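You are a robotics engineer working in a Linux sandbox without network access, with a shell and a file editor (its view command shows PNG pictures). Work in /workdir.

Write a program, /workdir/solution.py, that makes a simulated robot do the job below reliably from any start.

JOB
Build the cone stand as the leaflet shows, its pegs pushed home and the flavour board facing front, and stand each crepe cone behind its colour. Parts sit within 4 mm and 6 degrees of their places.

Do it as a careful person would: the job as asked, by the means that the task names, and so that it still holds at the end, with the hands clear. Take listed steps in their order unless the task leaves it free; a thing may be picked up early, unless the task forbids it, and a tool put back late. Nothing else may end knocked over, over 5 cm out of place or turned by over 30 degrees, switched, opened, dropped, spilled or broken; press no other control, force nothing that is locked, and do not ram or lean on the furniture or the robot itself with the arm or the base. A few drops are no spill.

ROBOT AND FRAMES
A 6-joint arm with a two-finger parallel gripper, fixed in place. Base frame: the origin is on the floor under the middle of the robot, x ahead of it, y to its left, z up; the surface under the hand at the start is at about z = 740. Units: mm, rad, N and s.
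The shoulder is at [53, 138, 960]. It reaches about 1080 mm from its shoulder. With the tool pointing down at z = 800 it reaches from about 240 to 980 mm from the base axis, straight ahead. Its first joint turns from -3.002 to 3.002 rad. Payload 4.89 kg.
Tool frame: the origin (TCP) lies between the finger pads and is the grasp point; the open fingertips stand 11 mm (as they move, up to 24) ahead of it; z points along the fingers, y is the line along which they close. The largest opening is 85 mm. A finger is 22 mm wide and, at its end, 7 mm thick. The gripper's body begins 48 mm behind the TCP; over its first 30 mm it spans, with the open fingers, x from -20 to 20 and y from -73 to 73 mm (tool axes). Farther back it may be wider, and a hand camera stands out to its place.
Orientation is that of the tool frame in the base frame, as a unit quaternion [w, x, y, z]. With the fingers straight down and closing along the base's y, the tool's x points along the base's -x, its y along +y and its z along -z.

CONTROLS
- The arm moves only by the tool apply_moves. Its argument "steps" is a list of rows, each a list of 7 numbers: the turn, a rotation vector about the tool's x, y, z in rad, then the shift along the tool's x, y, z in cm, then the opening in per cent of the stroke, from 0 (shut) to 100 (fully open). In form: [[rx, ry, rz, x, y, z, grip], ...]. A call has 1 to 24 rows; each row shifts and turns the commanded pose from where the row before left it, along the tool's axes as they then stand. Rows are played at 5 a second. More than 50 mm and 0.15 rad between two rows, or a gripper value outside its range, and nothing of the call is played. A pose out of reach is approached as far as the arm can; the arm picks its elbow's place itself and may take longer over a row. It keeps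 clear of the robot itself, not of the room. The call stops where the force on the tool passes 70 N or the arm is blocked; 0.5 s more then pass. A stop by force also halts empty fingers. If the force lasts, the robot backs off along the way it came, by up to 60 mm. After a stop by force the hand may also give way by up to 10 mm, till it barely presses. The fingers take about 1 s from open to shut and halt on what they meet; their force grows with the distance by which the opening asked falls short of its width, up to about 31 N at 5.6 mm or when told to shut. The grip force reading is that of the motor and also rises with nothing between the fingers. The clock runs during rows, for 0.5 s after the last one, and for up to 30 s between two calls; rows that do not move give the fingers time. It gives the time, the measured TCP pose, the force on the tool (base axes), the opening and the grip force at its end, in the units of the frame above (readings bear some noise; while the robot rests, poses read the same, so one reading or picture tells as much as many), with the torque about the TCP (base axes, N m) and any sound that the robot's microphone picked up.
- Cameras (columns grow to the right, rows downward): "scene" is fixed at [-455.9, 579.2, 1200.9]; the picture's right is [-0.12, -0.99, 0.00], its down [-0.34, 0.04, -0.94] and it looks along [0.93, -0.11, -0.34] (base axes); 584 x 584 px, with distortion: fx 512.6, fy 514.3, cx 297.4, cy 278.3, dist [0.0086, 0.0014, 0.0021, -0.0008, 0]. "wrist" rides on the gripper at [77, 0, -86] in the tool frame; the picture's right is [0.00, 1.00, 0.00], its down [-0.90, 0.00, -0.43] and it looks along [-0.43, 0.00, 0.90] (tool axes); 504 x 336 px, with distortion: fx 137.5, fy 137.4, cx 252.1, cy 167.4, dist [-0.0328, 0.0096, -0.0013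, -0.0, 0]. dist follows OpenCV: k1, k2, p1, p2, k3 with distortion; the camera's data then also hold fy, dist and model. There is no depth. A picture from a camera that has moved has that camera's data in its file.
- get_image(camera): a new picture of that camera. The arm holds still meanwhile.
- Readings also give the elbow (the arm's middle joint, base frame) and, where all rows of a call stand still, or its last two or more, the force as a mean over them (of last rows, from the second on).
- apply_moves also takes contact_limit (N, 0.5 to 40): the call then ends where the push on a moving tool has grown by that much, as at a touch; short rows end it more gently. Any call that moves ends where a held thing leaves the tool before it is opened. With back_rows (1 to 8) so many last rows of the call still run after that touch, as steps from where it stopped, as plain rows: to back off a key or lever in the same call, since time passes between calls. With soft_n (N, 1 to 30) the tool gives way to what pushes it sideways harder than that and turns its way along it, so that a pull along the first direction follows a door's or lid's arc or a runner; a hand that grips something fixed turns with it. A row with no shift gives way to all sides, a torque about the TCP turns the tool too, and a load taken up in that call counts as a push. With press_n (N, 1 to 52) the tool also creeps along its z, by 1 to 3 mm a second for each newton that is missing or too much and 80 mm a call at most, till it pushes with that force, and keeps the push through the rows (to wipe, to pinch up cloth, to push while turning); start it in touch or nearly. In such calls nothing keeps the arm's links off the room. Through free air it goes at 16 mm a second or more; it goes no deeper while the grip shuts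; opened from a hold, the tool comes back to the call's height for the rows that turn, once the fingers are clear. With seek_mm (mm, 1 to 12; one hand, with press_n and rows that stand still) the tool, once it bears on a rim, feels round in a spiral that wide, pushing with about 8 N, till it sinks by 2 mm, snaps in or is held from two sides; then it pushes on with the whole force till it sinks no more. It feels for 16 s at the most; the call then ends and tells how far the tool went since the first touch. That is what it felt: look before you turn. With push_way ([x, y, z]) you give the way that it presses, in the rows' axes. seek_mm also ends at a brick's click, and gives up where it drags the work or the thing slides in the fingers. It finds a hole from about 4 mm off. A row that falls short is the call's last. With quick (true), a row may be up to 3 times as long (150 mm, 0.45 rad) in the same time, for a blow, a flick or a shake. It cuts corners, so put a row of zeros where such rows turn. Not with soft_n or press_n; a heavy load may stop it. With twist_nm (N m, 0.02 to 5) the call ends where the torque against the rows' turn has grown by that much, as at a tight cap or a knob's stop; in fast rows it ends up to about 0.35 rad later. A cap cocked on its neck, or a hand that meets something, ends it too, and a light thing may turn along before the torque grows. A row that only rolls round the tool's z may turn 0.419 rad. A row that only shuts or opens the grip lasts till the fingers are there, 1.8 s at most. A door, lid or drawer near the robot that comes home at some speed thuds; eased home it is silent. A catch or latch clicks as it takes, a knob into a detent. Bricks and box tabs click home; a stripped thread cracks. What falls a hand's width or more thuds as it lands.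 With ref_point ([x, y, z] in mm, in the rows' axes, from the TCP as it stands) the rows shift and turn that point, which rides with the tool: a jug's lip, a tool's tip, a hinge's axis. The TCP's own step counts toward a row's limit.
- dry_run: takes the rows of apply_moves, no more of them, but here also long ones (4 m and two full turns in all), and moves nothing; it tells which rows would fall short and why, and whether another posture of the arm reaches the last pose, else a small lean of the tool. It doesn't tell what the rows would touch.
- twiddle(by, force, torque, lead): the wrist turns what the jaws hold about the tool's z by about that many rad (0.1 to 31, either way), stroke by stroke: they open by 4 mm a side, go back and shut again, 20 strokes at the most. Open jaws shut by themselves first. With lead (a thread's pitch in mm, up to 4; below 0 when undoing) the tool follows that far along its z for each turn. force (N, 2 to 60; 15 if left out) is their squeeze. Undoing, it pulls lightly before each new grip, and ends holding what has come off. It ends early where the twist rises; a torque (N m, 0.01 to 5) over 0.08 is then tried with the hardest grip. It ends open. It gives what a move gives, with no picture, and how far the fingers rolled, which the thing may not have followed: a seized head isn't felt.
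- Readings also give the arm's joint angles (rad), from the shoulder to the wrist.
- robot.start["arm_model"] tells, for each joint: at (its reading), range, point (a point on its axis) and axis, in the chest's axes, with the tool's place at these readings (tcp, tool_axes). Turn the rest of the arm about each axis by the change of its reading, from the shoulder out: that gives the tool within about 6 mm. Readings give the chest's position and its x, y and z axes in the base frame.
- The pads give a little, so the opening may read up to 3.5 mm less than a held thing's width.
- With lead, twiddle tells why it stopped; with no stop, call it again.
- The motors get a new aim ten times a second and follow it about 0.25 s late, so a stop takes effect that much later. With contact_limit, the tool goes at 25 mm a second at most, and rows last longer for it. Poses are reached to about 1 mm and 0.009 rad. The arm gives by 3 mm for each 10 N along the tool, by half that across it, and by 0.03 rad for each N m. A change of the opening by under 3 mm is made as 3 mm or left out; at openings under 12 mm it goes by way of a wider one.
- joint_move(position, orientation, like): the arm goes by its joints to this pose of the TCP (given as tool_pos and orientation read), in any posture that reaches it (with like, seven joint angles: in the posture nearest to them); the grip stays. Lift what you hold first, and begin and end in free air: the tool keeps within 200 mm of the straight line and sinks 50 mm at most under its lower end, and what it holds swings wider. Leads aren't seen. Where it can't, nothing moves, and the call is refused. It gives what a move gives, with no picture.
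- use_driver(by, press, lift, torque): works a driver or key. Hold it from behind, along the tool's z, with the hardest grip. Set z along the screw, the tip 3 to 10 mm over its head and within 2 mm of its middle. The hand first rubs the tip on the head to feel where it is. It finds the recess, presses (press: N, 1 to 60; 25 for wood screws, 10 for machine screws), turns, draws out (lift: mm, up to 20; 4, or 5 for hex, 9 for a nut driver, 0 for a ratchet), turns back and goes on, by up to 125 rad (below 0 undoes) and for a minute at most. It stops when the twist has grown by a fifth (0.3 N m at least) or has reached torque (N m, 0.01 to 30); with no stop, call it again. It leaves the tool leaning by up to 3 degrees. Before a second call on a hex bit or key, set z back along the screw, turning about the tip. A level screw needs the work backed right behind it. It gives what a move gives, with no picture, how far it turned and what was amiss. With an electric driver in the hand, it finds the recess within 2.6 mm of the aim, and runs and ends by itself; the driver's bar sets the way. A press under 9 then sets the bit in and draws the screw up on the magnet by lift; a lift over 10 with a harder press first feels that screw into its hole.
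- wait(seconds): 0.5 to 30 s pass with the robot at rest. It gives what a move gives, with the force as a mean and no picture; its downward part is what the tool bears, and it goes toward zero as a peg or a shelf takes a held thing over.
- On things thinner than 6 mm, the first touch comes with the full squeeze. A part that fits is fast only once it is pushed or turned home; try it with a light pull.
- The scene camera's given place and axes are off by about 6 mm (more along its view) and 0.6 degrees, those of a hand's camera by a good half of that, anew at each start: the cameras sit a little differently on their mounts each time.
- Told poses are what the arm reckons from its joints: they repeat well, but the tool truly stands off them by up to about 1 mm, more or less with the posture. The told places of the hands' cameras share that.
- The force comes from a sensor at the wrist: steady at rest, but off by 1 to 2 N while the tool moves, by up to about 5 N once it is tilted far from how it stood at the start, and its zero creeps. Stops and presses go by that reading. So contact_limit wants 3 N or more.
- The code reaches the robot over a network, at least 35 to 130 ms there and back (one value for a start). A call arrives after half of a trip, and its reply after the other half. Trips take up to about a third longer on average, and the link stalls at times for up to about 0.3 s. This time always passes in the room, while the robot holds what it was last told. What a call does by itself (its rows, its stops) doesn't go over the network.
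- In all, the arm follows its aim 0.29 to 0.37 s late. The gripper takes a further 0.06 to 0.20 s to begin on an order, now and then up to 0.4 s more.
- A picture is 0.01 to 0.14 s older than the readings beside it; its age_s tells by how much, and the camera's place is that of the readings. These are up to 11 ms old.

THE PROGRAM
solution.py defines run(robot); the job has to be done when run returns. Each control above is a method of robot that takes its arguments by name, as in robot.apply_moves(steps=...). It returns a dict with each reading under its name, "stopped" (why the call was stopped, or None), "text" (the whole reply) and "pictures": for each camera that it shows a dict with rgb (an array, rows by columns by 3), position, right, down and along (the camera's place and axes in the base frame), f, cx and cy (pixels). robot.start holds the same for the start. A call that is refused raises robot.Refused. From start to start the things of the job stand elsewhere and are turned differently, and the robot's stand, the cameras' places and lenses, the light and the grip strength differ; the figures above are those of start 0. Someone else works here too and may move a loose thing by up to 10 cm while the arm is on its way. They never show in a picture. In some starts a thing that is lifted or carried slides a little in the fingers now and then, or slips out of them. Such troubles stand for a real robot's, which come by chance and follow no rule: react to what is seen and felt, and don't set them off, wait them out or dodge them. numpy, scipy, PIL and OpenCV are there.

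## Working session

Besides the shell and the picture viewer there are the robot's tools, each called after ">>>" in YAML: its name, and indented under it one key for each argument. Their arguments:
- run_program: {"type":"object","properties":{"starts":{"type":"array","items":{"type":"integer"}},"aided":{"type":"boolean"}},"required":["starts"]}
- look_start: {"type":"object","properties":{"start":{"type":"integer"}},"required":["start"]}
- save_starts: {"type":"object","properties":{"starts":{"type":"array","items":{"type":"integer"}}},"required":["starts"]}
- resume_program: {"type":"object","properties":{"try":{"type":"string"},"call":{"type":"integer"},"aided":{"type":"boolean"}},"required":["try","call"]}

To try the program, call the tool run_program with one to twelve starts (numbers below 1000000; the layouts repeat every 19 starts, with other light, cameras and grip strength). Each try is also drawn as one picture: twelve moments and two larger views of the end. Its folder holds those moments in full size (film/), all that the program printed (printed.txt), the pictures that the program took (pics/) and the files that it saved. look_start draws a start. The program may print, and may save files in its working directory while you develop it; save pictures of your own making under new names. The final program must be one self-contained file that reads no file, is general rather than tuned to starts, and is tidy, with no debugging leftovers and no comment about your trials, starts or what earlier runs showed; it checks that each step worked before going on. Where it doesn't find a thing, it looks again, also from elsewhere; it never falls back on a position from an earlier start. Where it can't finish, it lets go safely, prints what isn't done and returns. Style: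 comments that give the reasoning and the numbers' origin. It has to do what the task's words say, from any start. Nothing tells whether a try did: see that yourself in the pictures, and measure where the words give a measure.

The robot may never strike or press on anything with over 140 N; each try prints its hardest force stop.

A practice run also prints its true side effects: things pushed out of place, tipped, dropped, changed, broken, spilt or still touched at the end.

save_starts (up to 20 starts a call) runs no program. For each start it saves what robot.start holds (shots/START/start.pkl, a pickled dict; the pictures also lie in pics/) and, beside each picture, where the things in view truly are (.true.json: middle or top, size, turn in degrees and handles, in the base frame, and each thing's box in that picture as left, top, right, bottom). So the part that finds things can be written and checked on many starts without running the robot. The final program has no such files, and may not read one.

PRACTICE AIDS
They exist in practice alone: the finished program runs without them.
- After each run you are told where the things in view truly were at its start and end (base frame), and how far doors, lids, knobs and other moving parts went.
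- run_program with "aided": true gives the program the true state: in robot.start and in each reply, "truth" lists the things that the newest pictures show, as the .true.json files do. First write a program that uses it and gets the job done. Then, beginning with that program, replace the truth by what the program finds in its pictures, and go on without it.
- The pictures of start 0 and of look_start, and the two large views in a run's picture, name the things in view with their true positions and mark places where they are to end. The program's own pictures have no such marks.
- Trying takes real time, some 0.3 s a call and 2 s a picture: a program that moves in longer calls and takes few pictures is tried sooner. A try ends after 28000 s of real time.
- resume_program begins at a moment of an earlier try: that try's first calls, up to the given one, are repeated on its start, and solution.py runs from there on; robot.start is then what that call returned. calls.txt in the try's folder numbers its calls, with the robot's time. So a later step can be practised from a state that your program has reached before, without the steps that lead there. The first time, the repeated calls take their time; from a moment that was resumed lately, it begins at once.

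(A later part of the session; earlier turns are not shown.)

```bash
cd /workdir; cat src/b_vision.py
```

```text
# --------------------------------------------------------------------------------- pictures

def tool_pose(reading):
    w, x, y, z = reading["orientation"]
    return pose(reading["tool_pos"], Rotation.from_quat([x, y, z, w]).as_rotvec())


class Mount:
    """Where the hand camera sits on the tool: as told, and the error of that."""

    def __init__(self):
        self.samples = []
        self.told = np.eye(4)
        self.error = np.eye(4)
        self.green = (-.3, -.3, 4.5)  # the table's colour, till a picture has shown it

    def learn(self, tool, camera):
        # The tool's orientation is read to three decimals only, so several are averaged.
        if len(self.samples) < 12:
            self.samples.append(inv(tool) @ camera)
            self.told = blend(self.samples)


class View:
    """One picture of the hand camera with all that is needed to project into it."""
    hands = {}

    def __init__(self, picture, reading, mount):
        self.rgb = np.asarray(picture["rgb"], np.float32)
        self.mount = mount
        axes = np.array([picture["right"], picture["down"], picture["along"]], float).T
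        self.told = pose(picture["position"], Rotation.from_matrix(axes).as_rotvec())
        mount.learn(tool_pose(reading), self.told)
        self.focus = np.array([picture["f"], picture.get("fy", picture["f"])])
        # The told centre counts from the picture's corner, indices from a pixel's middle.
        self.centre = np.array([picture["cx"], picture["cy"]]) - .5
        self.dist = np.array(picture.get("dist", np.zeros(5)), float)
        opening = int(round(np.clip(reading["width"], 0, 85)))
        if opening not in View.hands:
            View.hands[opening] = hand_shape(opening)
        self.hand = View.hands[opening]
        self.layers = None

    @property
    def camera(self):
        return self.told @ self.mount.error

    @property
    def tool(self):
        return self.told @ inv(self.mount.told)

    @property
    def eye(self):
        return self.camera[:3, 3]

    def pixels(self, points, camera=None):
        """Projects base-frame points; those behind or far beside the lens land outside."""
        local = put(inv(self.camera if camera is None else camera), points)
        depth = np.maximum(local[..., 2], 1e-3)
        x, y = (local[..., 0] / depth).clip(-4, 4), (local[..., 1] / depth).clip(-4, 4)
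        k1, k2, p1, p2, k3 = self.dist
        r2 = x * x + y * y
        gain = 1 + r2 * (k1 + r2 * (k2 + r2 * k3))
        bent = np.stack([x * gain + 2 * p1 * x * y + p2 * (r2 + 2 * x * x),
                         y * gain + p1 * (r2 + 2 * y * y) + 2 * p2 * x * y], -1)
        return np.where(local[..., 2:] > 10, bent * self.focus + self.centre, -99.)

    def shows(self, points, things=(), margin=6):
        """Which points are in the picture and hidden neither by the hand nor by the things."""
        uv = self.pixels(points)
        size = np.array(self.rgb.shape[1::-1])
        seen = ((uv > margin) & (uv < size - margin)).all(1)
        for shape, at in [(self.hand, self.tool)] + [(t.shape, t.at) for t in things]:
            if seen.any():
                back = inv(at)
                seen[seen] = ~shape.hides(put(back, points[seen]), put(back, self.eye))
        return seen

    def colours(self):
        """Maps of how well each pixel fits each material, and of where the hand is not.

        Colours are log ratios taken against the green table in the same picture, which
        cancels the exposure and the colour cast."""
        if self.layers is None:
            log = np.log(cv2.GaussianBlur(self.rgb, (0, 0), .6) + 4)
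            red, blue, light = log[..., 0] - log[..., 1], log[..., 2] - log[..., 1], log[..., 1]
            table = (red < -.08) & (blue < -.1) & (light > np.percentile(light, 90) - 1.2)
            if table.sum() > 1500:
                self.mount.green = [np.median(c[table]) for c in (red, blue, light)]
            red, blue, light = (c - g for c, g in zip((red, blue, light), self.mount.green))

            def over(value, low, high):
                return np.clip((value - low) / (high - low), 0, 1)

            wood = over(red, .22, .34) * over(red, .9, .7) * over(blue, .03, -.05)
            self.layers = {
                "free": self.unhidden(),
                "green": over(red, .24, .14) * over(blue, .25, .15) * over(light, -1.6, -1.1),
                "wood": wood * over(light, -1.5, -1),
                "pale": wood * over(light, -.15, .15),
                "walnut": (over(red, .28, .37) * over(blue, -.16, -.06) * over(light, .25, .05)
                           * over(light, -1.3, -.9)),
                "white": (over(red, .08, .16) * over(red, .42, .34) * over(blue, -.06, .04)
                          * over(blue, .4, .3) * over(light, -.1, .3)),
                "blue": over(blue - red, .25, .5) * over(blue, .15, .35),
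                "tint": np.dstack([red, blue, light])}
        return self.layers

    def unhidden(self):
        rows, columns = self.rgb.shape[:2]
        grid = np.stack(np.meshgrid(np.arange(1.5, columns, 4), np.arange(1.5, rows, 4)), -1)
        flat = (grid.reshape(-1, 2) - self.centre) / self.focus
        r2 = (flat ** 2).sum(1, keepdims=True)
        flat /= 1 + r2 * (self.dist[0] + r2 * self.dist[1])
        mount = self.mount.told @ self.mount.error
        far = put(mount, np.c_[flat, np.ones(len(flat))] * 300)
        free = ~self.hand.hides(far, mount[:3, 3]).reshape(grid.shape[:2])
        free = cv2.erode(free.astype(np.float32), np.ones((3, 3)))
        return cv2.resize(free, (columns, rows))

    def sample(self, layer, points):
        uv = self.pixels(points).astype(np.float32)
        if uv.ndim == 2:
            return self.sample(layer, np.asarray(points)[None])[0]
        return cv2.remap(self.colours()[layer], uv[..., 0], uv[..., 1], cv2.INTER_LINEAR)

    def edges_near(self, points, directions, reach):
        """For points on a shape's edges: the picture's best edge within reach (pixels) of
        each, the normal along which it was sought, and how much it can be trusted."""
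        uv = self.pixels(points)
        along = self.pixels(points + .5 * directions) - uv
        along /= norm(along, 1)[:, None] + 1e-9
        normal = np.c_[-along[:, 1], along[:, 0]]
        steps = np.arange(-reach - 2, reach + 2.01, .25)
        strip = (uv[:, None, None] + steps[:, None, None] * normal[:, None, None]
                 + np.array([-1., 0, 1])[:, None] * along[:, None, None])
        strip = strip.reshape(len(uv), -1, 2).astype(np.float32)
        profile = cv2.remap(self.rgb, strip[..., 0], strip[..., 1], cv2.INTER_CUBIC)
        profile = profile.reshape(len(uv), len(steps), 3, 3).mean(2)
        slope = 4 * norm(gaussian_filter1d(profile, 1.8, axis=1, order=1), 2)
        peak = np.zeros_like(slope)
        peak[:, 1:-1] = (slope[:, 1:-1] >= slope[:, :-2]) & (slope[:, 1:-1] > slope[:, 2:])
        # Near edges are preferred, lest a strong neighbour take the place of a weak one.
        merit = (peak * (abs(steps) <= reach) * np.minimum(slope, 45)
                 * np.exp(-.5 * (steps / (.6 * reach)) ** 2))
        i, k = np.arange(len(uv)), merit.argmax(1).clip(1, len(steps) - 2)
        left, mid, right = slope[i, k - 1], slope[i, k], slope[i, k + 1]
        between = (.5 * (left - right) / np.minimum(left - 2 * mid + right, -1e-6)).clip(-1, 1)
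        # The grain makes slopes of about 4 grey levels a pixel.
        trust = np.where(merit.max(1) > 0, ((mid - 4) / 18).clip(0, 1), 0)
        return uv + (steps[k] + .25 * between)[:, None] * normal, normal, trust


# ---------------------------------------------------------------------------- fitting edges

# How far each kind of fit may move a pose: mm along, then rad about, the thing's own axes.
ON_TABLE = (8, 8, 0, 0, 0, .15)
COARSE, FINE = (5, 4, 3, 2, 1.5, 1.5), (2.5, 1.5, 1.5)


def match(view, thing, others, reach):
    """The thing's visible edge points in its own frame, and what the picture shows there."""
    rows = thing.shape.edges(put(inv(thing.at), view.eye))
    rows = rows[rows[:, 0, 2] >= thing.sunk - .01]
    seen = view.shows(put(thing.at, rows[:, 0] + .45 * rows[:, 2]),
                      [thing] + [t for t in others if t is not thing])
    rows = rows[seen]
    if not len(rows):
        return None
    found = view.edges_near(put(thing.at, rows[:, 0]), rows[:, 1] @ thing.at[:3, :3].T, reach)
    return (rows[:, 0], *found)


def solve(misses, trust, start, leeway, reach):
    """One robust Gauss-Newton step for misses(x), held toward x = 0 by the leeway."""
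    leeway = np.asarray(leeway, float)
    free = np.flatnonzero(leeway)
    miss = misses(start)
    slopes = np.stack([(misses(start + 1e-4 * np.eye(len(start))[i]) - miss) / 1e-4
                       for i in free], 1)
    pull = leeway[free] ** -2
    step = np.zeros(len(free))
    for _ in range(8):
        weight = trust / (1 + ((miss + slopes @ step) / (.25 * reach)) ** 2)
        step = np.linalg.solve(slopes.T @ (slopes * weight[:, None]) + np.diag(pull),
                               -slopes.T @ (weight * miss) - pull * start[free])
    result = start.copy()
    result[free] += step
    return result


def agreement(group, views, others=()):
    """The share of the things' visible edge points that have an edge within 0.7 pixel."""
    hits = []
    for view, thing in itertools.product(views, group):
        found = match(view, thing, [*group, *others], 1.5)
        if found:
            points, uv, normal, trust = found
            miss = ((view.pixels(put(thing.at, points)) - uv) * normal).sum(1)
            hits.append((abs(miss) < .7) & (trust > .15))
    return float(np.concatenate(hits).mean()) if sum(map(len, hits)) > 15 else 0.


def fit(group, views, others=(), leeway=ON_TABLE, reaches=COARSE, frame=None):
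    """Moves a group of things as one till their edges lie on the pictures', and returns the
    agreement. The leeway counts along the frame's axes, by default the first thing's."""
    frame = group[0].at if frame is None else frame
    seats = [inv(frame) @ thing.at for thing in group]
    x = np.zeros(6)
    for reach in reaches:
        found = [(view, seat, match(view, thing, [*group, *others], reach))
                 for view in views for thing, seat in zip(group, seats)]
        found = [(view, put(seat, f[0]), *f[1:]) for view, seat, f in found if f]
        if not found:
            return 0.

        def misses(x):
            at = frame @ pose(x[:3], x[3:])
            return np.concatenate([((view.pixels(put(at, points)) - uv) * normal).sum(1)
                                   for view, points, uv, normal, _ in found])

        x = solve(misses, np.concatenate([f[4] for f in found]), x, leeway, reach)
        for thing, seat in zip(group, seats):
            thing.at = frame @ pose(x[:3], x[3:]) @ seat
    return agreement(group, views, others)


def calibrate(mount, views, things, others):
    """Finds the camera's true mount and the table's height from flat things that were seen
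    with the hand turned and tilted in several ways. Returns the change of that height."""
    error, starts = mount.error, [t.at for t in things]
    # The mount is told to about 4 mm and 0.007 rad, the table's height to a few mm.
    leeway = [5] * 3 + [.01] * 3 + [3] + [10, 10, .1] * len(things)

    def unpack(x):
        return (error @ pose(x[:3], x[3:6]),
                [at @ level((dx, dy, x[6]), turn)
                 for at, (dx, dy, turn) in zip(starts, x[7:].reshape(-1, 3))])

    x = np.zeros(len(leeway))
    for reach in (7, 7, 6, 5, 4, 3, 2, 1.5, 1.5):
        found = [(view, i, match(view, thing, others, reach))
                 for view in views for i, thing in enumerate(things)]
        found = [(view, i, *f) for view, i, f in found if f]

        def misses(x):
            trial, ats = unpack(x)
            return np.concatenate([
                ((view.pixels(put(ats[i], points), view.told @ trial) - uv) * normal).sum(1)
                for view, i, points, uv, normal, _ in found])

        x = solve(misses, np.concatenate([f[5] for f in found]), x, leeway, reach)
        mount.error, ats = unpack(x)
        for thing, at in zip(things, ats):
            thing.at = at
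    return x[6]


# ------------------------------------------------------------------------ finding by colour

def patch(length, width, x=0., y=0.):
    return [oblong(x, y, length, width)]


def border(length, width, gap, depth, x=0., y=0.):
    return [oblong(x, y, length + 2 * (gap + depth), width + 2 * (gap + depth)),
            oblong(x, y, length + 2 * gap, width + 2 * gap)]


def ring(inner, outer):
    return [circle(0, 0, outer), circle(0, 0, inner)]


def cheek_signs():
    signs = [(z, "wood", .5, patch(6, 130)) for z in (40, 75)]
    for z, y, length in ((SHOULDERS[0], -60, 18), (SHOULDERS[0], -12, 20), (122, -TENON_Y, 20),
                         (SHOULDERS[1], 12, 20), (SHOULDERS[1], 60, 18), (162, TENON_Y, 20)):
        signs += [(z, "pale", .25, patch(6, length, 0, y)),
                  (z, "pale", -.25, [oblong(0, y, 26, length), oblong(0, y, 14, length)])]
    return signs


class Kind:
    """How a kind of part is known from above. Each sign is a height over the part's foot, a
    material, a weight and the area in which that material is wanted (or, below 0, not)."""

    def __init__(self, name, shape, foot, sunk, cell, turns, symmetry, apart, least, signs):
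        self.name, self.shape, self.foot, self.sunk, self.cell = name, shape, foot, sunk, cell
        self.yaws = np.arange(turns) * 2 * np.pi / symmetry / turns
        self.apart, self.least, self.signs = apart, least, signs
        self.radius = max(norm(s[3][0], 1).max() for s in signs)


SHELF_HOLES = [circle(x, 0, 17) for x in (-HOLE_PITCH, 0, HOLE_PITCH)]
KINDS = {kind.name: kind for kind in (
    Kind("plinth", PLINTH, 0, 0, 4, 60, 2, 150, .45,
         [(PLINTH_TOP, "walnut", 1, patch(276, 176)),
          (PLINTH_TOP, "walnut", -.7, border(280, 180, 4, 14))]),
    Kind("shelf", SHELF, 0, 0, 3, 90, 2, 50, .45,
         [(SHELF_THICK, "pale", 1, patch(286, 52) + SHELF_HOLES),
          (SHELF_THICK, "pale", -.6, border(290, 56, 2, 10))]
         + [(SHELF_THICK, "pale", -.2, [circle(x, 0, 13)]) for x in (-HOLE_PITCH, 0, HOLE_PITCH)]),
    Kind("cheek", CHEEK, 4, 17, 2, 120, 1, 30, 1.3, cheek_signs()),
    Kind("board", BOARD, 4, 17, 2, 90, 2, 100, .35,
         [(BOARD_HEIGHT, "white", 1, patch(176, 6)),
          (BOARD_HEIGHT, "white", -.6, patch(176, 14, 0, 18)),
          (BOARD_HEIGHT, "white", -.6, patch(176, 14, 0, -18)),
          (BOARD_HEIGHT, "white", -.3, border(180, 8, 3, 12)),
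          (25, "green", -1, patch(170, 5))]),
    Kind("peg", PEG, 0, 0, 1.5, 36, 1, 22, .45,
         [(15, "blue", .5, patch(14, 14, 10.5)), (7, "blue", .5, patch(17, 7, -8)),
          (10, "green", .5, border(37, 16, 10, 8)), (10, "white", -1, border(37, 16, 10, 8)),
          (7, "blue", -.6, [oblong(-11, 0, 20, 22), oblong(-9.5, 0, 17, 12)]),
          (10, "blue", -1, border(37, 16, 8, 12))]),
    Kind("cone", CONE, 5, 70, 2, 1, 1, 45, .6,
         [(CONE.TOP - 6, "white", .7, [circle(0, 0, 8)]), (CONE.RIM, "wood", 1, ring(21, 25)),
          (CONE.RIM, "white", -.7, ring(20, 25)), (CONE.RIM, "wood", -.3, ring(29, 35)),
          (CONE.RIM - 30, "green", -1, [circle(0, 0, 18)])]))}


def find(kind, views, floor, centre, radius, count, yaws=None):
    """The best-looking places for a kind of part that stands on the height floor, within a
    square round centre: a list of (score, thing), the best first."""
    cell = kind.cell
    half = int((radius + kind.radius) / cell) + 1
    axis = np.arange(-half, half + 1) * cell
    grid = np.stack(np.meshgrid(centre[0] + axis, centre[1] + axis, [0.]), -1)[:, :, 0]
    n = cv2.getOptimalDFTSize(len(axis))
    size = int(kind.radius / cell) + 2
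    layers = {}
    for z, material in {sign[:2] for sign in kind.signs}:
        points = grid + (floor + kind.foot + z) * UP
        total, weights = 0., 1e-3
        for view in views:
            # Steep views count most: in them things hide each other least.
            ray = view.eye - points
            weight = view.sample("free", points) * (ray[..., 2] / norm(ray, 2)).clip(0) ** 6
            total, weights = total + weight * view.sample(material, points), weights + weight
        layers[z, material] = np.fft.rfft2((total / weights).astype(np.float32), (n, n))
    best = np.full((n, n), -9, np.float32)
    best_yaw = np.zeros((n, n), np.float32)
    for yaw in kind.yaws if yaws is None else yaws:
        masks = {key: np.zeros((2 * size + 1,) * 2, np.float32) for key in layers}
        for z, material, weight, loops in kind.signs:
            mask = np.zeros((2 * size + 1,) * 2, np.uint8)
            # The mask is drawn mirrored, as a product of spectra is a convolution.
            corners = [(size - loop @ level(0, yaw)[:2, :2].T / cell) * 16 for loop in loops]
            cv2.fillPoly(mask, [c.round().astype(np.int32) for c in corners], 255, cv2.LINE_AA, 4)
            masks[z, material] += weight * mask.astype(np.float32) / mask.sum()
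        spectrum = sum(layers[key] * np.fft.rfft2(masks[key], (n, n)) for key in layers)
        score = np.roll(np.fft.irfft2(spectrum, (n, n)), (-size, -size), (0, 1))
        best_yaw[score > best] = yaw
        best = np.maximum(best, score)
    best = best[:len(axis), :len(axis)]
    best[abs(grid[..., :2] - centre[:2]).max(2) > radius] = -9
    found = []
    while len(found) < count and best.max() > kind.least:
        i = np.unravel_index(best.argmax(), best.shape)
        at = level(grid[i] + (floor + kind.foot) * UP, float(best_yaw[i]))
        found.append((float(best[i]), Thing(kind.name, kind.shape, at, kind.sunk)))
        best[norm(grid - grid[i], 2) < kind.apart] = -9
    return found
```

```bash
cd /workdir; cat src/c_arm.py
```

```text
# -------------------------------------------------------------------------------------- arm

DOWN = pose(turn=(0, np.pi, 0))


def down(place, yaw, tilt=0.):
    """The tool pointing down, with the camera on the side opposite to the heading yaw. A tilt
    about the closing line swings the fingers toward that heading."""
    return level(place, yaw) @ DOWN @ pose(turn=(0, -tilt, 0))


class Arm:
    """Moves the tool to poses of the base frame, and takes the hand camera's pictures."""
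    ROLL_LIMIT = 3.02  # the last joint turns 3.054 rad either way
    BEND = .3  # rad that the elbow keeps from straight, where the arm gets slow and soft

    def __init__(self, robot):
        self.robot, self.mount = robot, Mount()
        self.reading = robot.start
        self.aim = self.at
        self.opening = 85.
        model = robot.start["arm_model"]
        points, axes = np.array(model["point"]), np.array(model["axis"])

        def between(a, b, axis):
            return norm(np.cross(b - a, axis))

        self.root = points[0] + robot.start["chest position"]
        self.offset = (points[5] - points[0]) @ axes[1]
        self.span = np.cos(self.BEND / 2) * (between(points[1], points[3], axes[1])
                                             + between(points[3], points[4], axes[1]))
        self.wrist = abs((points[6] - points[5]) @ axes[5])
        self.hand = between(points[5], np.array(model["tcp"]), axes[5])

    @property
    def at(self):
        return tool_pose(self.reading)

    @property
    def width(self):
        return self.reading["width"]

    @property
    def force(self):
        return np.array(self.reading["contact_force"])

    @property
    def torque(self):
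        return np.array(self.reading["torque"])

    def posture(self, tool):
        """For a tool pose: the first joint's angle, the last one's, and the reach to spare."""
        centre = tool[:3, 3] - self.hand * tool[:3, 2] - self.root
        swing = np.arctan2(centre[1], centre[0]) - np.arcsin(self.offset / norm(centre[:2]))
        side = heading(swing + np.pi / 2)
        out = np.cross(tool[:3, 2], side)
        out /= norm(out)
        roll = np.arctan2(out @ tool[:3, 1], -out @ tool[:3, 0])
        return swing, roll, self.span - norm(centre - self.offset * side - self.wrist * out)

    def can_reach(self, tool):
        _, roll, spare = self.posture(tool)
        return spare > 0 and abs(roll) < self.ROLL_LIMIT

    def pulled_in(self, tool):
        """The pose, drawn toward the robot as far as is needed to reach it."""
        inward = (self.root - tool[:3, 3]) * (1, 1, 0)
        while self.posture(tool)[2] < 0:
            tool = shifted(tool, 3 * inward / norm(inward))
        return tool

    def split(self, tool):
        """The tool's heading, counted the way the last joint can go, and its tilt."""
        lean = Rotation.align_vectors(tool[:3, 2], -UP)[0].as_matrix()
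        upright = lean.T @ tool[:3, :3]
        swing, roll, _ = self.posture(tool)
        yaw = swing - roll + wrap(np.arctan2(-upright[1, 0], -upright[0, 0]) - swing + roll)
        return yaw, Rotation.from_matrix(upright.T @ tool[:3, :3]).as_rotvec()

    def rows(self, goal, step):
        """Rows for a straight way to the goal. Long ways start and end at half speed."""
        (yaw, tilt), (end_yaw, end_tilt) = self.split(self.aim), self.split(goal)
        way = goal[:3, 3] - self.aim[:3, 3]
        n = int(max(norm(way) / step, np.hypot(end_yaw - yaw, norm(end_tilt - tilt)) / .13)) + 1
        shares = np.r_[.5, np.ones(n - 1), .5] if step > 20 else np.ones(n)
        rows, last = [], self.aim
        for f in np.cumsum(shares) / n:
            at = (down(self.aim[:3, 3] + f * way, yaw + f * (end_yaw - yaw))
                  @ pose(turn=tilt + f * (end_tilt - tilt)))
            change = inv(last) @ at
            rows.append([*turn_of(change), *change[:3, 3] / 10])
            last = at
        return rows

    def play(self, rows, **options):
        grip = float(np.clip(self.opening / .85, 0, 100))
        for i in range(0, len(rows), 24):
            steps = [[*map(float, row), grip] for row in rows[i:i + 24]]
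            self.reading = self.robot.apply_moves(steps=steps, **options)
            if self.reading["stopped"]:
                return False
        return True

    def go(self, goal, step=40., rest=0, **options):
        """Moves straight to the goal, step mm a row. Tells whether it got there unstopped."""
        there = self.play(self.rows(goal, step) + [np.zeros(6)] * rest, **options)
        miss = inv(goal) @ self.at
        if not there or norm(miss[:3, 3]) > 8 or norm(turn_of(miss)) > .04:
            self.aim = self.at  # after a stop the robot goes on from where it stands
            return False
        # Rows are relative, so the reckoned aim is drawn toward the readings lest it drift;
        # only by a part, as a single reading may lie 0.5 mm or 0.0045 rad off the aim.
        free = norm(miss[:3, 3]) < 1.5 or not options
        self.aim = goal @ pose(.3 * free * miss[:3, 3], .3 * free * turn_of(miss))
        return True

    def move(self, goal, **options):
        if not self.go(goal, **options):
            raise Trouble(f"a move was cut short ({self.reading['stopped']})")

    def by(self, motion, **options):
        """Moves the tool from where it stands by a motion given in the base frame."""
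        self.aim = self.at
        return self.go(motion @ self.aim, **options)

    def centre(self, point, target):
        """Brings a point that rides on the tool to within 0.2 mm of the plumb line through the
        target. Steps under 1 mm are not followed, so each correction is made as a small hop."""
        for _ in range(5):
            miss = target - put(self.at, point)
            if norm(miss[:2]) < .2 and abs(miss[2]) < 1:
                break
            hop = np.array([miss + 4 * UP, 0 * UP, -4 * UP, 0 * UP]) @ self.at[:3, :3] / 10
            self.play(np.c_[0 * hop, hop])
        self.aim = self.at

    def grip(self, opening):
        self.opening = opening
        self.play([np.zeros(6)])
        return self.width

    def look(self):
        picture = self.robot.get_image(camera="wrist")["pictures"]["wrist"]
        return View(picture, self.reading, self.mount)
```

```bash
cd /workdir; cat src/d_job.py
```

```text
# ------------------------------------------------------------------------- grips and places

class Handling:
    """How a kind of part is taken: its width between the pads, the opening on the way to it,
    how far it is lifted straight up, and the grips, as (cost, tool pose in the part's frame)."""

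    def __init__(self, width, opening, lift, grips):
        self.width, self.opening, self.lift, self.grips = width, opening, lift, grips


def pinch(tips, yaw, tilt, width):
    """The tool pose that has its fingertips at this point once they are shut on the width."""
    return down(tips, yaw, tilt) @ pose((0, 0, -tip_reach(width)))


BOTH_WAYS = (0., np.pi)
HANDLING = {
    # By a tenon, with the camera beyond that end, from where it sees down to the foot.
    "cheek": Handling(9, 30, 40, [
        (abs(tilt) * 60, pinch((0, side * TENON_Y, z - 4), -side * np.pi / 2, tilt, 9))
        for side, z in zip((-1, 1), SHOULDERS) for tilt in (0, -.15, .15)]),
    "shelf": Handling(56, 70, 30, [
        (abs(x) / 5, pinch((x, 0, 2), yaw, 0, 56)) for yaw in BOTH_WAYS for x in (0, -20, 20)]),
    # The pads end 1.5 mm behind the head's face, so that the head meets the tenon first.
    "peg": Handling(16, 30, 30, [(0, pinch((PEG_HEAD[0] + 12.5, 0, 2), yaw, 0, 16))
                                 for yaw in BOTH_WAYS]),
    # By its top edge only, as the fingers' links have little room in front of the shelf.
    "board": Handling(8, 26, 30, [
        (abs(x) / 5, pinch((x, 0, BOARD_HEIGHT - 8), yaw, 0, 8))
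        for yaw in BOTH_WAYS for x in (0, -20, 20, -40, 40)]),
    # By the rim, so that it hangs upright. Far cones are only reached with a tilted hand.
    "cone": Handling(50, 62, 145, [
        (abs(tilt) * 12, down((0, 0, CONE.RIM - 1), 0, tilt) @ pose((0, 0, 9 - tip_reach(50))))
        for tilt in np.arange(-4, 5) * .125])}

FOOT = PLINTH_TOP - GROOVE_DEPTH  # the height at which the cheeks and the board stand
ROW_Y = (CHEEK_Y - TENON_Y, CHEEK_Y + TENON_Y)  # front and back
SHELF_TOP = [FOOT + z + SHELF_THICK for z in SHOULDERS]
CONE_SINKS = 84.  # the cone is as wide as its hole this far over its tip
TENON_FACE = CHEEK_X + 4.5


def turned(m, count):
    """The poses that look the same for a part with this many symmetries."""
    return [m @ level(0, 2 * np.pi * i / count) for i in range(count)]


def favourite(scores):
    """The index of the best score; the first, which stands for no change, wins a near tie."""
    return int(np.argmax(np.array(scores) - .03 * (np.arange(len(scores)) > 0)))


def slanted(end, rise):
    """Turns a long part about one of its ends so that the other one rises by so much."""
    return pose(end, rise / 2 / (end @ end) * np.cross(UP, end)) @ pose(-end)


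# -------------------------------------------------------------------------------------- job

class Job:
    COUNTS = {"shelf": 2, "cheek": 2, "board": 1, "peg": 4, "cone": 6}
    SYMMETRY = {"cone": 36}
    CARRY = 225.  # over the table: clears the back row of cones, at 209 mm the tallest thing

    def __init__(self, robot):
        self.arm = Arm(robot)
        self.table = 740.
        self.plinth = None
        self.loose, self.built = [], []
        self.held, self.hold = None, None  # the part in the hand, and its pose in the tool

    @property
    def things(self):
        return [self.plinth] + self.built + self.loose

    # ---------------------------------------------------------------------------- moving

    def travel(self, goal):
        """Rises, crosses over everything, and comes down at the goal."""
        arm = self.arm
        if norm((goal - arm.aim)[:2, 3]) > 15 or norm(turn_of(inv(goal) @ arm.aim)) > .15:
            hang = 30.
            if self.held:
                lowest = put(arm.aim @ self.hold, self.held.shape.skin)[:, 2].min()
                hang = max(hang, arm.aim[2, 3] - lowest)
            for end in (arm.aim, goal):
                rise = max(0., self.table + self.CARRY + hang - end[2, 3])
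                if rise or end is goal:
                    arm.move(arm.pulled_in(shifted(end, rise * UP)))
        arm.move(goal, rest=1)

    def look(self):
        view = self.arm.look()
        if self.held:
            self.held.at = view.tool @ self.hold
        return view

    def look_from(self, goal):
        self.travel(self.arm.pulled_in(goal))
        return self.look()

    # --------------------------------------------------------------------------- finding

    def survey(self):
        """Finds all parts from high above and calibrates the camera on the plinth."""
        views = [self.look_from(down(r * heading(az) + (self.table + 360) * UP, az, tilt))
                 for az, r, tilt in ((0, 640, 0), (.44, 600, 0), (.87, 600, 0), (1.31, 640, 0),
                                     (1.22, 760, .26), (.73, 720, .26), (.26, 780, .26))]
        middle = np.array([480., 400.])
        self.plinth = find(KINDS["plinth"], views, self.table, middle, 620, 1)[0][1]
        self.calibrate()
        for name, count in self.COUNTS.items():
            self.loose += [t for _, t in find(KINDS[name], views, self.table, middle, 620, count)]

    def calibrate(self):
        arm, plinth = self.arm, self.plinth
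        swing = arm.posture(down(plinth.place, 0))[0]
        views = []
        for turn, tilt in ((-1.9, 0), (0, .3), (0, -.45), (1.9, 0)):
            tool = down(plinth.place + 255 * UP, swing + turn, tilt)
            views.append(self.look_from(shifted(tool, (50 - 280 * tilt) * heading(swing + turn))))
        trials = []
        for at in turned(plinth.at, 2):
            arm.mount.error = np.eye(4)
            trial = plinth.copy(at)
            fit([trial], views[1:3])
            calibrate(arm.mount, views, [trial], [])
            trials.append((agreement([trial], views), trial, arm.mount.error))
        print("calibration", [round(t[0], 2) for t in trials])
        _, self.plinth, arm.mount.error = max(trials, key=lambda t: t[0])
        self.table = self.plinth.place[2]

    def spot(self, thing, views, radius=40, yaws=None):
        """Finds a loose part anew near its last place. Returns the agreement."""
        kind = KINDS[thing.name]
        others = [t for t in self.things if t is not thing]
        found = [t for _, t in find(kind, views, self.table, thing.place, radius, 3, yaws)]
        trials = [thing.copy()] + [
            t for t in found
            if all(norm((t.place - o.place)[:2]) > kind.apart / 2 for o in others
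                   if o.name == t.name)]
        scores = [fit([t], views, others) for t in trials]
        best = favourite(scores)
        print("   spot", thing.name, np.round(scores, 2),
              np.round(trials[best].place - thing.place, 1))
        if scores[best] > .4:
            thing.at = trials[best].at
        return scores[best]

    def see_stand(self, view):
        group = [self.plinth] + [t for t in self.built if t.name in ("cheek", "shelf")]
        before = self.plinth.at
        others = self.loose + [t for t in self.built if t not in group] + [self.held] * bool(self.held)
        score = fit(group, [view], others, (8, 8, 1, 0, 0, .1))
        change = self.plinth.at @ inv(before)
        for thing in self.built:
            if thing not in group:
                thing.at = change @ thing.at
        d = inv(before) @ self.plinth.at
        print("   stand", round(score, 2), np.round(d[:3, 3], 2), np.round(turn_of(d), 4))
        return score

    def square(self):
        """Flat pads leave a held part no offset along, and no turn but about, the closing line."""
        if self.held.name != "cone":
            across = self.hold[:3, np.argmax(abs(self.hold[1, :3]))]
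            skew = Rotation.align_vectors([0, np.sign(across[1]), 0], across)[0].as_rotvec()
            self.hold = pose(turn=skew) @ self.hold
            self.hold[1, 3] = 0

    def see_held(self, view):
        """Measures the part in the fingers. It may have slid out along them, or swung."""
        thing = self.held
        leeway = (3, 3, 4, .06, .06, 0) if thing.name == "cone" else (4, .4, 4, .002, .04, .002)
        before = self.hold
        self.square()
        pads = view.tool @ pose((0, 0, 12))
        trials = [thing.copy(pads @ pose((0, 0, slid), (0, swung, 0)) @ inv(pads) @ view.tool @ self.hold)
                  for slid in (0, 4, 8) for swung in (0, .05, -.05)]
        scores = [fit([t], [view], self.things, leeway, (3, 2, 1.5, 1.5), pads) for t in trials]
        best = favourite(scores)
        thing.at = trials[best].at
        self.hold = inv(view.tool) @ thing.at
        d = inv(pose((0, 0, 12))) @ self.hold @ inv(before) @ pose((0, 0, 12))
        print("   held", round(scores[best], 2), best, np.round(d[:3, 3], 2), np.round(turn_of(d), 4), self.hold[:3, 3])
        return scores[best]

    # -------------------------------------------------------------------------- planning

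    def hindrance(self, tool, lift, opening, thing):
        """A cost for gripping or letting go at this tool pose: more, the closer things stand."""
        if not (self.arm.can_reach(tool) and self.arm.can_reach(shifted(tool, lift * UP))):
            return np.inf
        near = [put(t.at, t.shape.skin) for t in self.things
                if t is not thing and norm((t.place - tool[:3, 3])[:2]) < 280]
        points = put(inv(tool), np.vstack(near + [np.empty((0, 3))]))
        points = points[(norm(points[:, :2], 1) < 120) & (points[:, 2] < 35)]
        lack = max(0., 8 - hand_gap(points, opening))
        return lack ** 2 / 4 + max(0., abs(self.arm.posture(tool)[1]) - 2.5) * 4

    def plan(self, thing, seats, rise):
        """The best grip, as a tool pose in the part's frame, and the seat that goes with it."""
        handling = HANDLING[thing.name]
        best = (np.inf, None, None, None)
        for cost, grip in sorted(handling.grips, key=lambda g: g[0]):
            if cost >= best[0]:
                break
            starts = turned(thing.at, self.SYMMETRY.get(thing.name, 1))
            takes = [self.hindrance(at @ grip, handling.lift, handling.opening, thing)
                     for at in starts]
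            if min(takes) == np.inf:
                continue
            leaves = [self.hindrance(self.plinth.at @ seat @ grip, rise, handling.width + 6, thing)
                      for seat in seats]
            cost += min(takes) + min(leaves)
            if cost < best[0]:
                best = (cost, starts[np.argmin(takes)], grip, seats[np.argmin(leaves)])
        if best[1] is None:
            raise Trouble(f"no grip on the {thing.name} is within reach")
        print("   plan", thing.name, round(best[0], 1))
        thing.at = best[1]
        return best[2:]

    # ------------------------------------------------------------------- taking, placing

    def take(self, thing, seats, rise):
        """Picks the part up in a grip that suits one of the seats, and returns that seat."""
        arm, handling = self.arm, HANDLING[thing.name]
        arm.opening = handling.opening
        for _ in range(6):
            grip, seat = self.plan(thing, seats, rise)
            tool = thing.at @ grip
            top = put(thing.at, thing.shape.skin)[:, 2].max()
            clear = top + 6 + tip_reach(handling.opening) - tool[2, 3]
            aside = self.side_view(thing)
            for height, slack in ((clear + 70, 8), (clear + .4 * norm(aside), 2)):
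                view = self.look_from(shifted(tool, height * UP + aside))
                before = tool
                self.spot(thing, [view])
                tool = thing.at @ grip
                if norm((tool - before)[:3, 3]) > slack:
                    break
            else:
                break
        arm.move(shifted(tool, clear * UP), step=20)
        arm.move(tool, step=5, contact_limit=8)
        width = arm.grip(self.squeeze(thing))
        print("   gripped", width, arm.reading["gripper_force"], arm.force)
        self.loose.remove(thing)
        self.held, self.hold = thing, inv(arm.at) @ thing.at
        self.square()
        thing.sunk = 0.
        arm.move(shifted(tool, handling.lift * UP), step=10)
        print("   lifted", arm.width, arm.force)
        self.see_held(self.look())
        return seat

    def side_view(self, thing):
        """A shift of the hand from which an upright plate shows its face, not just its edge."""
        if thing.name == "board":
            return -50 * thing.at[:3, 1]
        if thing.name == "cheek":
            side = sum(put(inv(thing.at), t.place)[0] for t in self.loose if t.name == "cheek")
            return np.copysign(55, -side) * thing.at[:3, 0]
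        return np.zeros(3)

    def squeeze(self, thing):
        return 47 if thing.name == "cone" else 0

    def tool_for(self, seat, offset=(0, 0, 0)):
        """The tool pose that puts the held part at the seat, plus an offset in the stand's axes."""
        return self.plinth.at @ pose(offset) @ seat @ inv(self.hold)

    def miss(self, seat):
        """Where the held part stands from its seat, in the stand's axes."""
        at = inv(self.plinth.at) @ self.arm.at @ self.hold
        return at[:3, 3] - seat[:3, 3], turn_of(at @ inv(seat))

    def hover(self, seat, offset):
        for extra in (50, 0, 0, 0):
            goal = self.tool_for(seat, offset + extra * UP)
            view = self.look_from(goal)
            self.see_held(view)
            self.see_stand(view)
            if not extra and norm((self.tool_for(seat, offset) - goal)[:3, 3]) < 1.5:
                break

    def let_go(self, seat, rise, aside=np.zeros(3)):
        arm, thing = self.arm, self.held
        arm.grip(max(HANDLING[thing.name].width + 6, 13))
        self.held, thing.at = None, self.plinth.at @ seat
        self.built.append(thing)
        arm.move(shifted(arm.aim, rise * UP), step=10)
        arm.move(shifted(arm.aim, self.plinth.at[:3, :3] @ aside), rest=1)
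        view = self.look()
        self.see_stand(view)
        trial = thing.copy()
        score = fit([trial], [view], [t for t in self.things if t is not thing],
                    (3, 3, 5, .03, .03, .03))
        d = inv(thing.at) @ trial.at
        print("   placed", round(score, 2), np.round(d[:3, 3], 2), np.round(turn_of(d), 4))

    def bring(self, at, **options):
        """Moves the held part to this pose."""
        return self.arm.by(at @ inv(self.arm.at @ self.hold), **options)

    def poke(self, at, limit=4):
        """Moves the held part slowly to this pose. Tells whether it met nothing on the way: a
        part that is blocked far from the pads turns in them before the force stops the move."""
        arm = self.arm
        torque, z = arm.torque, arm.at[2, 3]
        free = self.bring(at, step=1.5, contact_limit=limit)
        twist = (arm.torque - torque) @ arm.at[:3, 1]
        print("   poke", free, round(arm.at[2, 3] - z, 1), round(twist, 2), arm.force, arm.torque - torque)
        return free and abs(twist) < .12

    def near_end(self, end):
        """Of the held part's two ends, the one under the camera."""
        return max(end, -end, key=lambda e: put(self.hold, e)[0])

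    def dip(self, start, end, by):
        """Centres the held part's lower end at its start pose, and lowers it straight."""
        arm = self.arm
        arm.move(shifted(start @ inv(self.hold), 6 * UP), step=10)
        arm.centre(put(self.hold, end), put(start, end))
        print("   centred", put(inv(start) @ arm.at @ self.hold, end) - end, turn_of(inv(start) @ arm.at @ self.hold))
        return self.poke(shifted(arm.at @ self.hold, -by * UP))

    def into_groove(self, seat, end, across, aside):
        """Sets a plate into its groove: one corner first, then to that end's wall, then level."""
        arm = self.arm
        end = self.near_end(end)
        along = end / norm(end)
        for side in (0, .7, -.7, 1.4, -1.4):
            self.hover(seat, (GROOVE_DEPTH + 14) * UP + aside)
            rim = self.plinth.at @ seat @ pose(side * across + GROOVE_DEPTH * UP)
            if self.dip(rim @ pose(5 * UP - 4.5 * along) @ slanted(end, 15), end, 12):
                break
            arm.by(pose(14 * UP), step=4)
        else:
            raise Trouble("the groove was not found")
        self.bring(rim @ pose(1.5 * along - 7 * UP) @ slanted(end, 13), step=2)
        print("   wall", *self.miss(seat), arm.force, arm.torque)
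        self.poke(rim @ pose(2 * along - 8 * UP), 6)
        print("   in", *self.miss(seat))
        self.poke(rim @ pose(-(GROOVE_DEPTH + 6) * UP), 8)
        print("   after", *self.miss(seat), arm.force, arm.torque)

    def onto_tenons(self, seat, aside):
        """Sets a shelf onto its tenons, one after the other: the cheeks have play in their
        grooves, so the first one leans along when the second slot is brought over its tenon."""
        arm = self.arm
        end = self.near_end(np.array([CHEEK_X, 0, 0]))
        firsts, seconds = [0, .7, -.7, 1.4, -1.4], [0, .7, -.7, 1.4, -1.4]
        while firsts and seconds:
            self.hover(seat, (TENON_HEIGHT + 14) * UP + aside)
            top = self.plinth.at @ seat @ pose(TENON_HEIGHT * UP)
            if not self.dip(top @ pose((firsts[0], 0, 3)) @ slanted(end, 9), end, 8):
                firsts.pop(0)
            elif not (self.poke(top @ pose((seconds[0], 0, -5)) @ slanted(end, 8))
                      and self.poke(top @ pose((seconds[0], 0, -7)))):
                seconds.pop(0)
            else:
                break
            arm.by(pose(14 * UP), step=4)
        else:
            raise Trouble("the tenons were not found")
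        print("   in", *self.miss(seat))
        self.poke(top @ pose(-(TENON_HEIGHT + 5) * UP), 8)
        print("   after", *self.miss(seat), arm.force, arm.torque)

    def peg(self, thing, seat):
        arm = self.arm
        self.take(thing, [seat], 30)
        out = seat[:3, 0]
        self.hover(seat, 25 * out + 8 * UP)
        arm.move(self.tool_for(seat, 25 * out + .8 * UP), step=5)
        print("   before", *self.miss(seat), arm.force)
        arm.go(self.tool_for(seat, -4 * out + .8 * UP), step=2, contact_limit=8)
        print("   after", *self.miss(seat), arm.force, arm.reading["torque"], arm.reading["stopped"])
        self.let_go(seat, 40)

    def nearest(self, name, seat, colour=None):
        place = (self.plinth.at @ seat)[:3, 3]
        return min((t for t in self.loose if t.name == name and t.colour == colour),
                   key=lambda t: norm(t.place - place))

    def steps(self):
        for x in (CHEEK_X, -CHEEK_X):
            yield "cheek", [level((x, CHEEK_Y, FOOT))]
        for y, top in zip(ROW_Y, SHELF_TOP):
            yield "shelf", turned(level((0, y, top - SHELF_THICK)), 2)
        for (y, top), yaw in itertools.product(zip(ROW_Y, SHELF_TOP), BOTH_WAYS):
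            yield "peg", [level((0, y, top), yaw) @ pose((TENON_FACE - PEG_HEAD[0], 0, 0))]
        yield "board", [level((0, BOARD_Y, FOOT))]
        for row, x in itertools.product((1, 0), (0, -HOLE_PITCH, HOLE_PITCH)):
            yield "cone", turned(level((x, ROW_Y[row], SHELF_TOP[row] - CONE_SINKS)), 36)

    def do(self, name, seats):
        thing = self.nearest(name, seats[0])
        X, Y = np.eye(3)[:2]
        if name == "peg":
            self.peg(thing, seats[0])
        elif name == "cheek":
            seat = self.take(thing, seats, 30)
            inward = -np.sign(seat[0, 3]) * X
            self.into_groove(seat, 70 * Y, X, 20 * inward)
            self.let_go(seat, 60, 90 * inward)
        elif name == "shelf":
            seat = self.take(thing, seats, 50)
            outward = np.sign(seat[1, 3]) * Y
            self.onto_tenons(seat, 55 * outward)
            self.let_go(seat, 80)
        else:
            raise Trouble("stop")

    def build(self):
        self.survey()
        for name, seats in list(self.steps())[len(self.built):]:
            self.do(name, seats)


def run(robot):
    try:
        Job(robot).build()
    except Trouble as trouble:
        print("Not done:", trouble)
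```

```bash
cd /workdir; cat dev/hook.py dev/lib.py dev/show.py dev/zoom.py dev/res.py dev/p.sh dev/ex5.py dev/ex4.py; ls runs; ls runs/013_start5 runs/013_start5/film; ls shots | head -30; ls pics v
```

```text
# ---- development hooks (not part of the final program)
import pickle, time, traceback, base64
np.set_printoptions(suppress=True, precision=3, linewidth=200)
LOG = {'views': [], 'fits': [], 'points': []}
STATE = None; CALLS = [0]; JOB = []
class Proxy:
    def __init__(s, r): s.r = r; s.Refused = r.Refused; s.start = STATE['start'] if STATE else r.start
    def __getattr__(s, n):
        def f(**k):
            CALLS[0] += 1; return getattr(s.r, n)(**k)
        return f
_look, _fit, _run = Arm.look, fit, run
_SH = {'plinth': PLINTH, 'cheek': CHEEK, 'shelf': SHELF, 'peg': PEG, 'board': BOARD, 'cone': CONE}
def _snap(ts): return [(t.name, t.at.copy(), t.sunk) for t in ts if t is not None]
def _plain(r): return {k: x for k, x in r.items() if k not in ('truth', 'pictures')}
def _enc(x):
    if isinstance(x, Thing): return ('T', {k: v for k, v in x.__dict__.items() if k != 'shape'})
    if isinstance(x, list): return [_enc(y) for y in x]
    return x
def _dec(x):
    if isinstance(x, tuple) and x and isinstance(x[0], str) and x[0] == 'T':
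        t = Thing(x[1]['name'], _SH[x[1]['name']], None); t.__dict__.update(x[1]); return t
    if isinstance(x, list): return [_dec(y) for y in x]
    return x
def checkpoint(job, tag):
    a = job.arm
    LOG['points'].append(dict(tag=tag, call=CALLS[0], start=_plain(a.robot.start), mount=dict(a.mount.__dict__), aim=a.aim, opening=a.opening, reading=_plain(a.reading),
                              job={k: _enc(v) for k, v in job.__dict__.items() if k != 'arm'}))
    print('\n== point', len(LOG['points']) - 1, tag, 'call', CALLS[0])
_survey, _do, _init = Job.survey, Job.do, Job.__init__
def __init__(self, robot):
    _init(self, robot); JOB.append(self)
    if STATE:
        a = self.arm; a.mount.__dict__.update(STATE['mount']); a.aim, a.opening, a.reading = STATE['aim'], STATE['opening'], STATE['reading']
        self.__dict__.update({k: _dec(v) for k, v in STATE['job'].items()}); CALLS[0] = STATE['call']
def survey(self, *a):
    if not STATE: _survey(self, *a)
def do(self, name, *a):
    checkpoint(self, name); return _do(self, name, *a)
Job.__init__, Job.survey, Job.do = __init__, survey, do
def look(self):
    r = self.robot.get_image(camera='wrist')
    v = View(r['pictures']['wrist'], self.reading, self.mount); v.index = len(LOG['views'])
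    LOG['views'].append((r['pictures']['wrist'], _plain(self.reading), r.get('truth')))
    LOG['mount'] = self.mount
    print('  #%d t=%.0f' % (v.index, self.reading['time_s']), end='')
    return v
Arm.look = look
def fit(group, views, others=(), leeway=ON_TABLE, reaches=COARSE, frame=None):
    a = _snap(group); q = _fit(group, views, others, leeway, reaches, frame)
    LOG['fits'].append(dict(views=[v.index for v in views], start=a, end=_snap(group), others=_snap(others), leeway=leeway, reaches=reaches, frame=frame, q=q))
    return q
def run(robot):
    t0 = time.process_time()
    try: _run(Proxy(robot))
    except Exception: print(traceback.format_exc())
    finally:
        if 'mount' in LOG: LOG['mount'] = dict(LOG['mount'].__dict__)
        pickle.dump(LOG, open('log.pkl', 'wb')); print('cpu %.0f' % (time.process_time() - t0))
import pickle, time, glob, sys
for f in sorted(glob.glob('/workdir/src/*.py')): exec(compile(open(f).read(),f,'exec'))
np.set_printoptions(suppress=True,precision=2,linewidth=200)
def truth_of(L):
    tr={}
    for l in L:
        for t in l[2]['truth']: tr[t['name'],tuple(t['centre'])]=t
    return list(tr.values())
def draw(view,things,f=3,others=None,gamma=1):
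    im=cv2.resize((255*(view.rgb[...,::-1]/255)**gamma).astype(np.uint8),None,fx=f,fy=f,interpolation=cv2.INTER_CUBIC)
    for t in things:
        m=match(view,t,others or things,1.5)
        if m:
            for p in view.pixels(put(t.at,m[0])): cv2.circle(im,tuple(np.round((p*f+(f-1)/2)*8).astype(int)),7,(255,0,255),-1,8,3)
    return im
SH={'plinth':PLINTH,'cheek':CHEEK,'shelf':SHELF,'peg':PEG,'board':BOARD,'cone':CONE}
class Log:
    def __init__(s,run):
        s.d=pickle.load(open(glob.glob(f'/workdir/runs/{run}*/log.pkl')[0],'rb')); s.m=Mount(); s.m.__dict__.update(s.d['mount']); s.fits=s.d['fits']
    def view(s,i):
        p,r,_=s.d['views'][i]; v=View(p,r,s.m); v.index=i; return v
    def things(s,snap): return [Thing(n,SH[n],a,k) for n,a,k in snap]
    def of(s,i): return [f for f in s.fits if f['views']==[i]]
    def show(s,i,f=2,gamma=.7,last=2):
        v=s.view(i); fs=s.of(i)
        if not fs: return draw(v,[],f,gamma=gamma)
        th=[]
        if any(x['frame'] is not None for x in fs) or fs[0]['end'][0][0]=='plinth':
            for x in fs: th+=s.things(x['end'])
        else: th=s.things(max(fs,key=lambda x:x['q'])['end'])
        im=draw(v,th,f,th+s.things(fs[-1]['others']),gamma); cv2.putText(im,str(i),(5,25),0,1,(0,255,255),2); return im
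def sheet(ims,cols=2,name='a'):
    ims=list(ims)
    while len(ims)%cols: ims.append(ims[0]*0)
    cv2.imwrite(f'/workdir/v/{name}.png',np.vstack([np.hstack(ims[i:i+cols]) for i in range(0,len(ims),cols)]))
exec(open('/workdir/dev/lib.py').read())
L=Log(sys.argv[1]); ids=list(map(int,sys.argv[2:])); sheet([L.show(i) for i in ids],min(2,len(ids)))
exec(open('/workdir/dev/lib.py').read())
L=Log(sys.argv[1]); x0,x1,y0,y1=map(int,sys.argv[2].split(',')); F=int(sys.argv[3])
ims=[]
for i in map(int,sys.argv[4:]):
    v=L.view(i); f=[x for x in L.of(i) if x['frame'] is not None] or L.of(i)[-1:]; t=L.things(f[0]['end'])
    ims+= [draw(v,k,F,t+L.things(f[0]['others']),gamma=.7)[y0*F:y1*F,x0*F:x1*F] for k in ([],t)]
sheet(ims,min(len(ims),max(2,2*(1000//((x1-x0)*F)))))
import pickle,glob,sys,base64
f=glob.glob(f'/workdir/runs/{sys.argv[1]}*/log.pkl')[0]
p=pickle.load(open(f,'rb'))['points'][int(sys.argv[2])]
open('/workdir/dev/state.py','w').write('\nSTATE = pickle.loads(base64.b64decode(%r))\n'%base64.b64encode(pickle.dumps(p)))
print(f.split('/')[-2],'call',p['call'],p['tag'])
#!/bin/sh
grep -vE '^(tool_pos|orientation|contact_force|torque|width|gripper_force|joint|elbow|chest)' "$1"/printed.txt | cut -c1-220

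_do2 = Job.do
def do(self, name, seats):
    if name != "peg": return _do2(self, name, seats)
    arm = self.arm; X, Y = np.eye(3)[:2]
    if not getattr(self, 'probed', 0):
        self.probed = 1
        arm.opening = 8
        for y in (-74, -76, -78, -80, -82, -85, -88, -91, -95):
            top = self.plinth.at @ pinch((0, y, 100), 0, 0, 8)
            self.travel(top) if y == -74 else arm.move(top, step=15)
            arm.move(self.plinth.at @ pinch((0, y, 85), 0, 0, 8), step=10)
            ok = arm.go(self.plinth.at @ pinch((0, y, 40), 0, 0, 8), step=1.5, contact_limit=3)
            print('probe', y, ok, put(inv(self.plinth.at) @ arm.at, [0, 0, tip_reach(arm.width)]), arm.width, arm.force)
            arm.by(pose(30 * UP), step=15)
    checkpoint(self, name)
    thing = self.nearest(name, seats[0]); seat = seats[0]
    self.take(thing, [seat], 30)
    out = seat[:3, 0]
    self.hover(seat, 27 * out + 8 * UP)
    arm.move(self.tool_for(seat, 25 * out + .8 * UP), step=5)
    print("   before", *self.miss(seat), arm.force)
    for d in (15, 10, 6, 4, 2, 1, 0, -1, -2, -3):
        ok = arm.go(self.tool_for(seat, d * out + .8 * UP), step=2, rest=2)
        print("   at", d, *self.miss(seat), self.plinth.at[:3, :3].T @ arm.force, arm.torque, arm.reading["stopped"], [l for l in arm.reading['text'].split('\n') if 'sound' in l or 'click' in l])
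    self.see_held(self.look())
    self.let_go(seat, 40)
    raise Trouble('end')
Job.do = do

def insert(self, thing, seats, depth):
    arm = self.arm
    seat = self.take(thing, seats, depth + 10)
    self.hover(seat, (depth + 10) * UP)
    for i in range(3):
        arm.robot.wait(seconds=5); self.see_held(self.look())
    checkpoint(self, 'hover')
    end = np.sign(put(inv(self.hold), [0, 0, 0])[1])
    corner = np.array([0, 70 * end, 0])
    def leaning(off): return pose(off) @ seat @ pose(corner, (-end * .06, 0, 0)) @ pose(-corner)
    def where(): return put(inv(self.plinth.at) @ arm.at @ self.hold, corner) - put(seat, corner)
    for dx in (-1.2, -.9, -.6, -.3, 0, .3, .6, .9, 1.2):
        arm.move(self.tool_for(leaning((dx, -3 * end, 28))), step=10)
        arm.move(self.tool_for(leaning((dx, -3 * end, 21))), step=4)
        w = where()
        ok = arm.go(self.tool_for(leaning((dx, -3 * end, 13))), step=2, contact_limit=3)
        print('dx', dx, w, ok, where(), arm.force)
    for dy in (-1.2, -.9, -.6, -.3, 0, .3, .6, .9, 1.2):
        arm.move(self.tool_for(leaning((0, dy * end, 28))), step=10)
        arm.move(self.tool_for(leaning((0, dy * end, 21))), step=4)
        w = where()
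        ok = arm.go(self.tool_for(leaning((0, dy * end, 13))), step=2, contact_limit=3)
        print('dy', dy, w, ok, where(), arm.force)
    arm.move(self.tool_for(leaning((0, 0, 28))), step=10)
    self.see_held(self.look())
    arm.move(self.tool_for(leaning((0, -3 * end, 21))), step=4)
    ok = arm.go(self.tool_for(leaning((0, -3 * end, 13))), step=2, contact_limit=3)
    for dx in (1, 2, 3, 0, -1, -2, -3, 0):
        arm.go(self.tool_for(leaning((dx, -3 * end, 13))), step=2, rest=2); print('side', dx, where(), arm.force, arm.reading['torque'])
    for dy in (0, 1, 2):
        arm.go(self.tool_for(leaning((0, dy * end, 13))), step=2, rest=2); print('end', dy, where(), arm.force, arm.reading['torque'])
    ok = arm.go(self.tool_for(seat, (0, 1.5 * end, 12)), step=2, contact_limit=6); print('level', ok, *self.miss(seat), arm.force, arm.reading['torque'])
    ok = arm.go(self.tool_for(seat, (0, 0, -4)), step=2, contact_limit=6); print('down', ok, *self.miss(seat), arm.force, arm.reading['torque'])
    self.let_go(seat, 60)
    raise Trouble('end of test')
Job.insert = insert
002_start1
003_start0
004_start0
005_start0
006_start0
006_start1
006_start2
006_start3
006_start4
006_start5
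006_start6
006_start7
006_start8
006_start9
007_start4
008_start4
009_start4
010_start4
011_start4
012_start4
013_start1
013_start5
013_start6
013_start8
runs/013_start5:
calls.txt
film
film.png
log.pkl
pics
printed.txt
solution.py

runs/013_start5/film:
00_0s.png
01_18s.png
02_39s.png
03_51s.png
04_97s.png
05_116s.png
06_137s.png
07_162s.png
08_191s.png
09_213s.png
10_252s.png
11_282s.png
0
1
10
11
12
13
14
15
16
17
18
2
3
4
5
6
7
8
9
pics:

v:
a.png
b.png
ba.pkl
c.png
```

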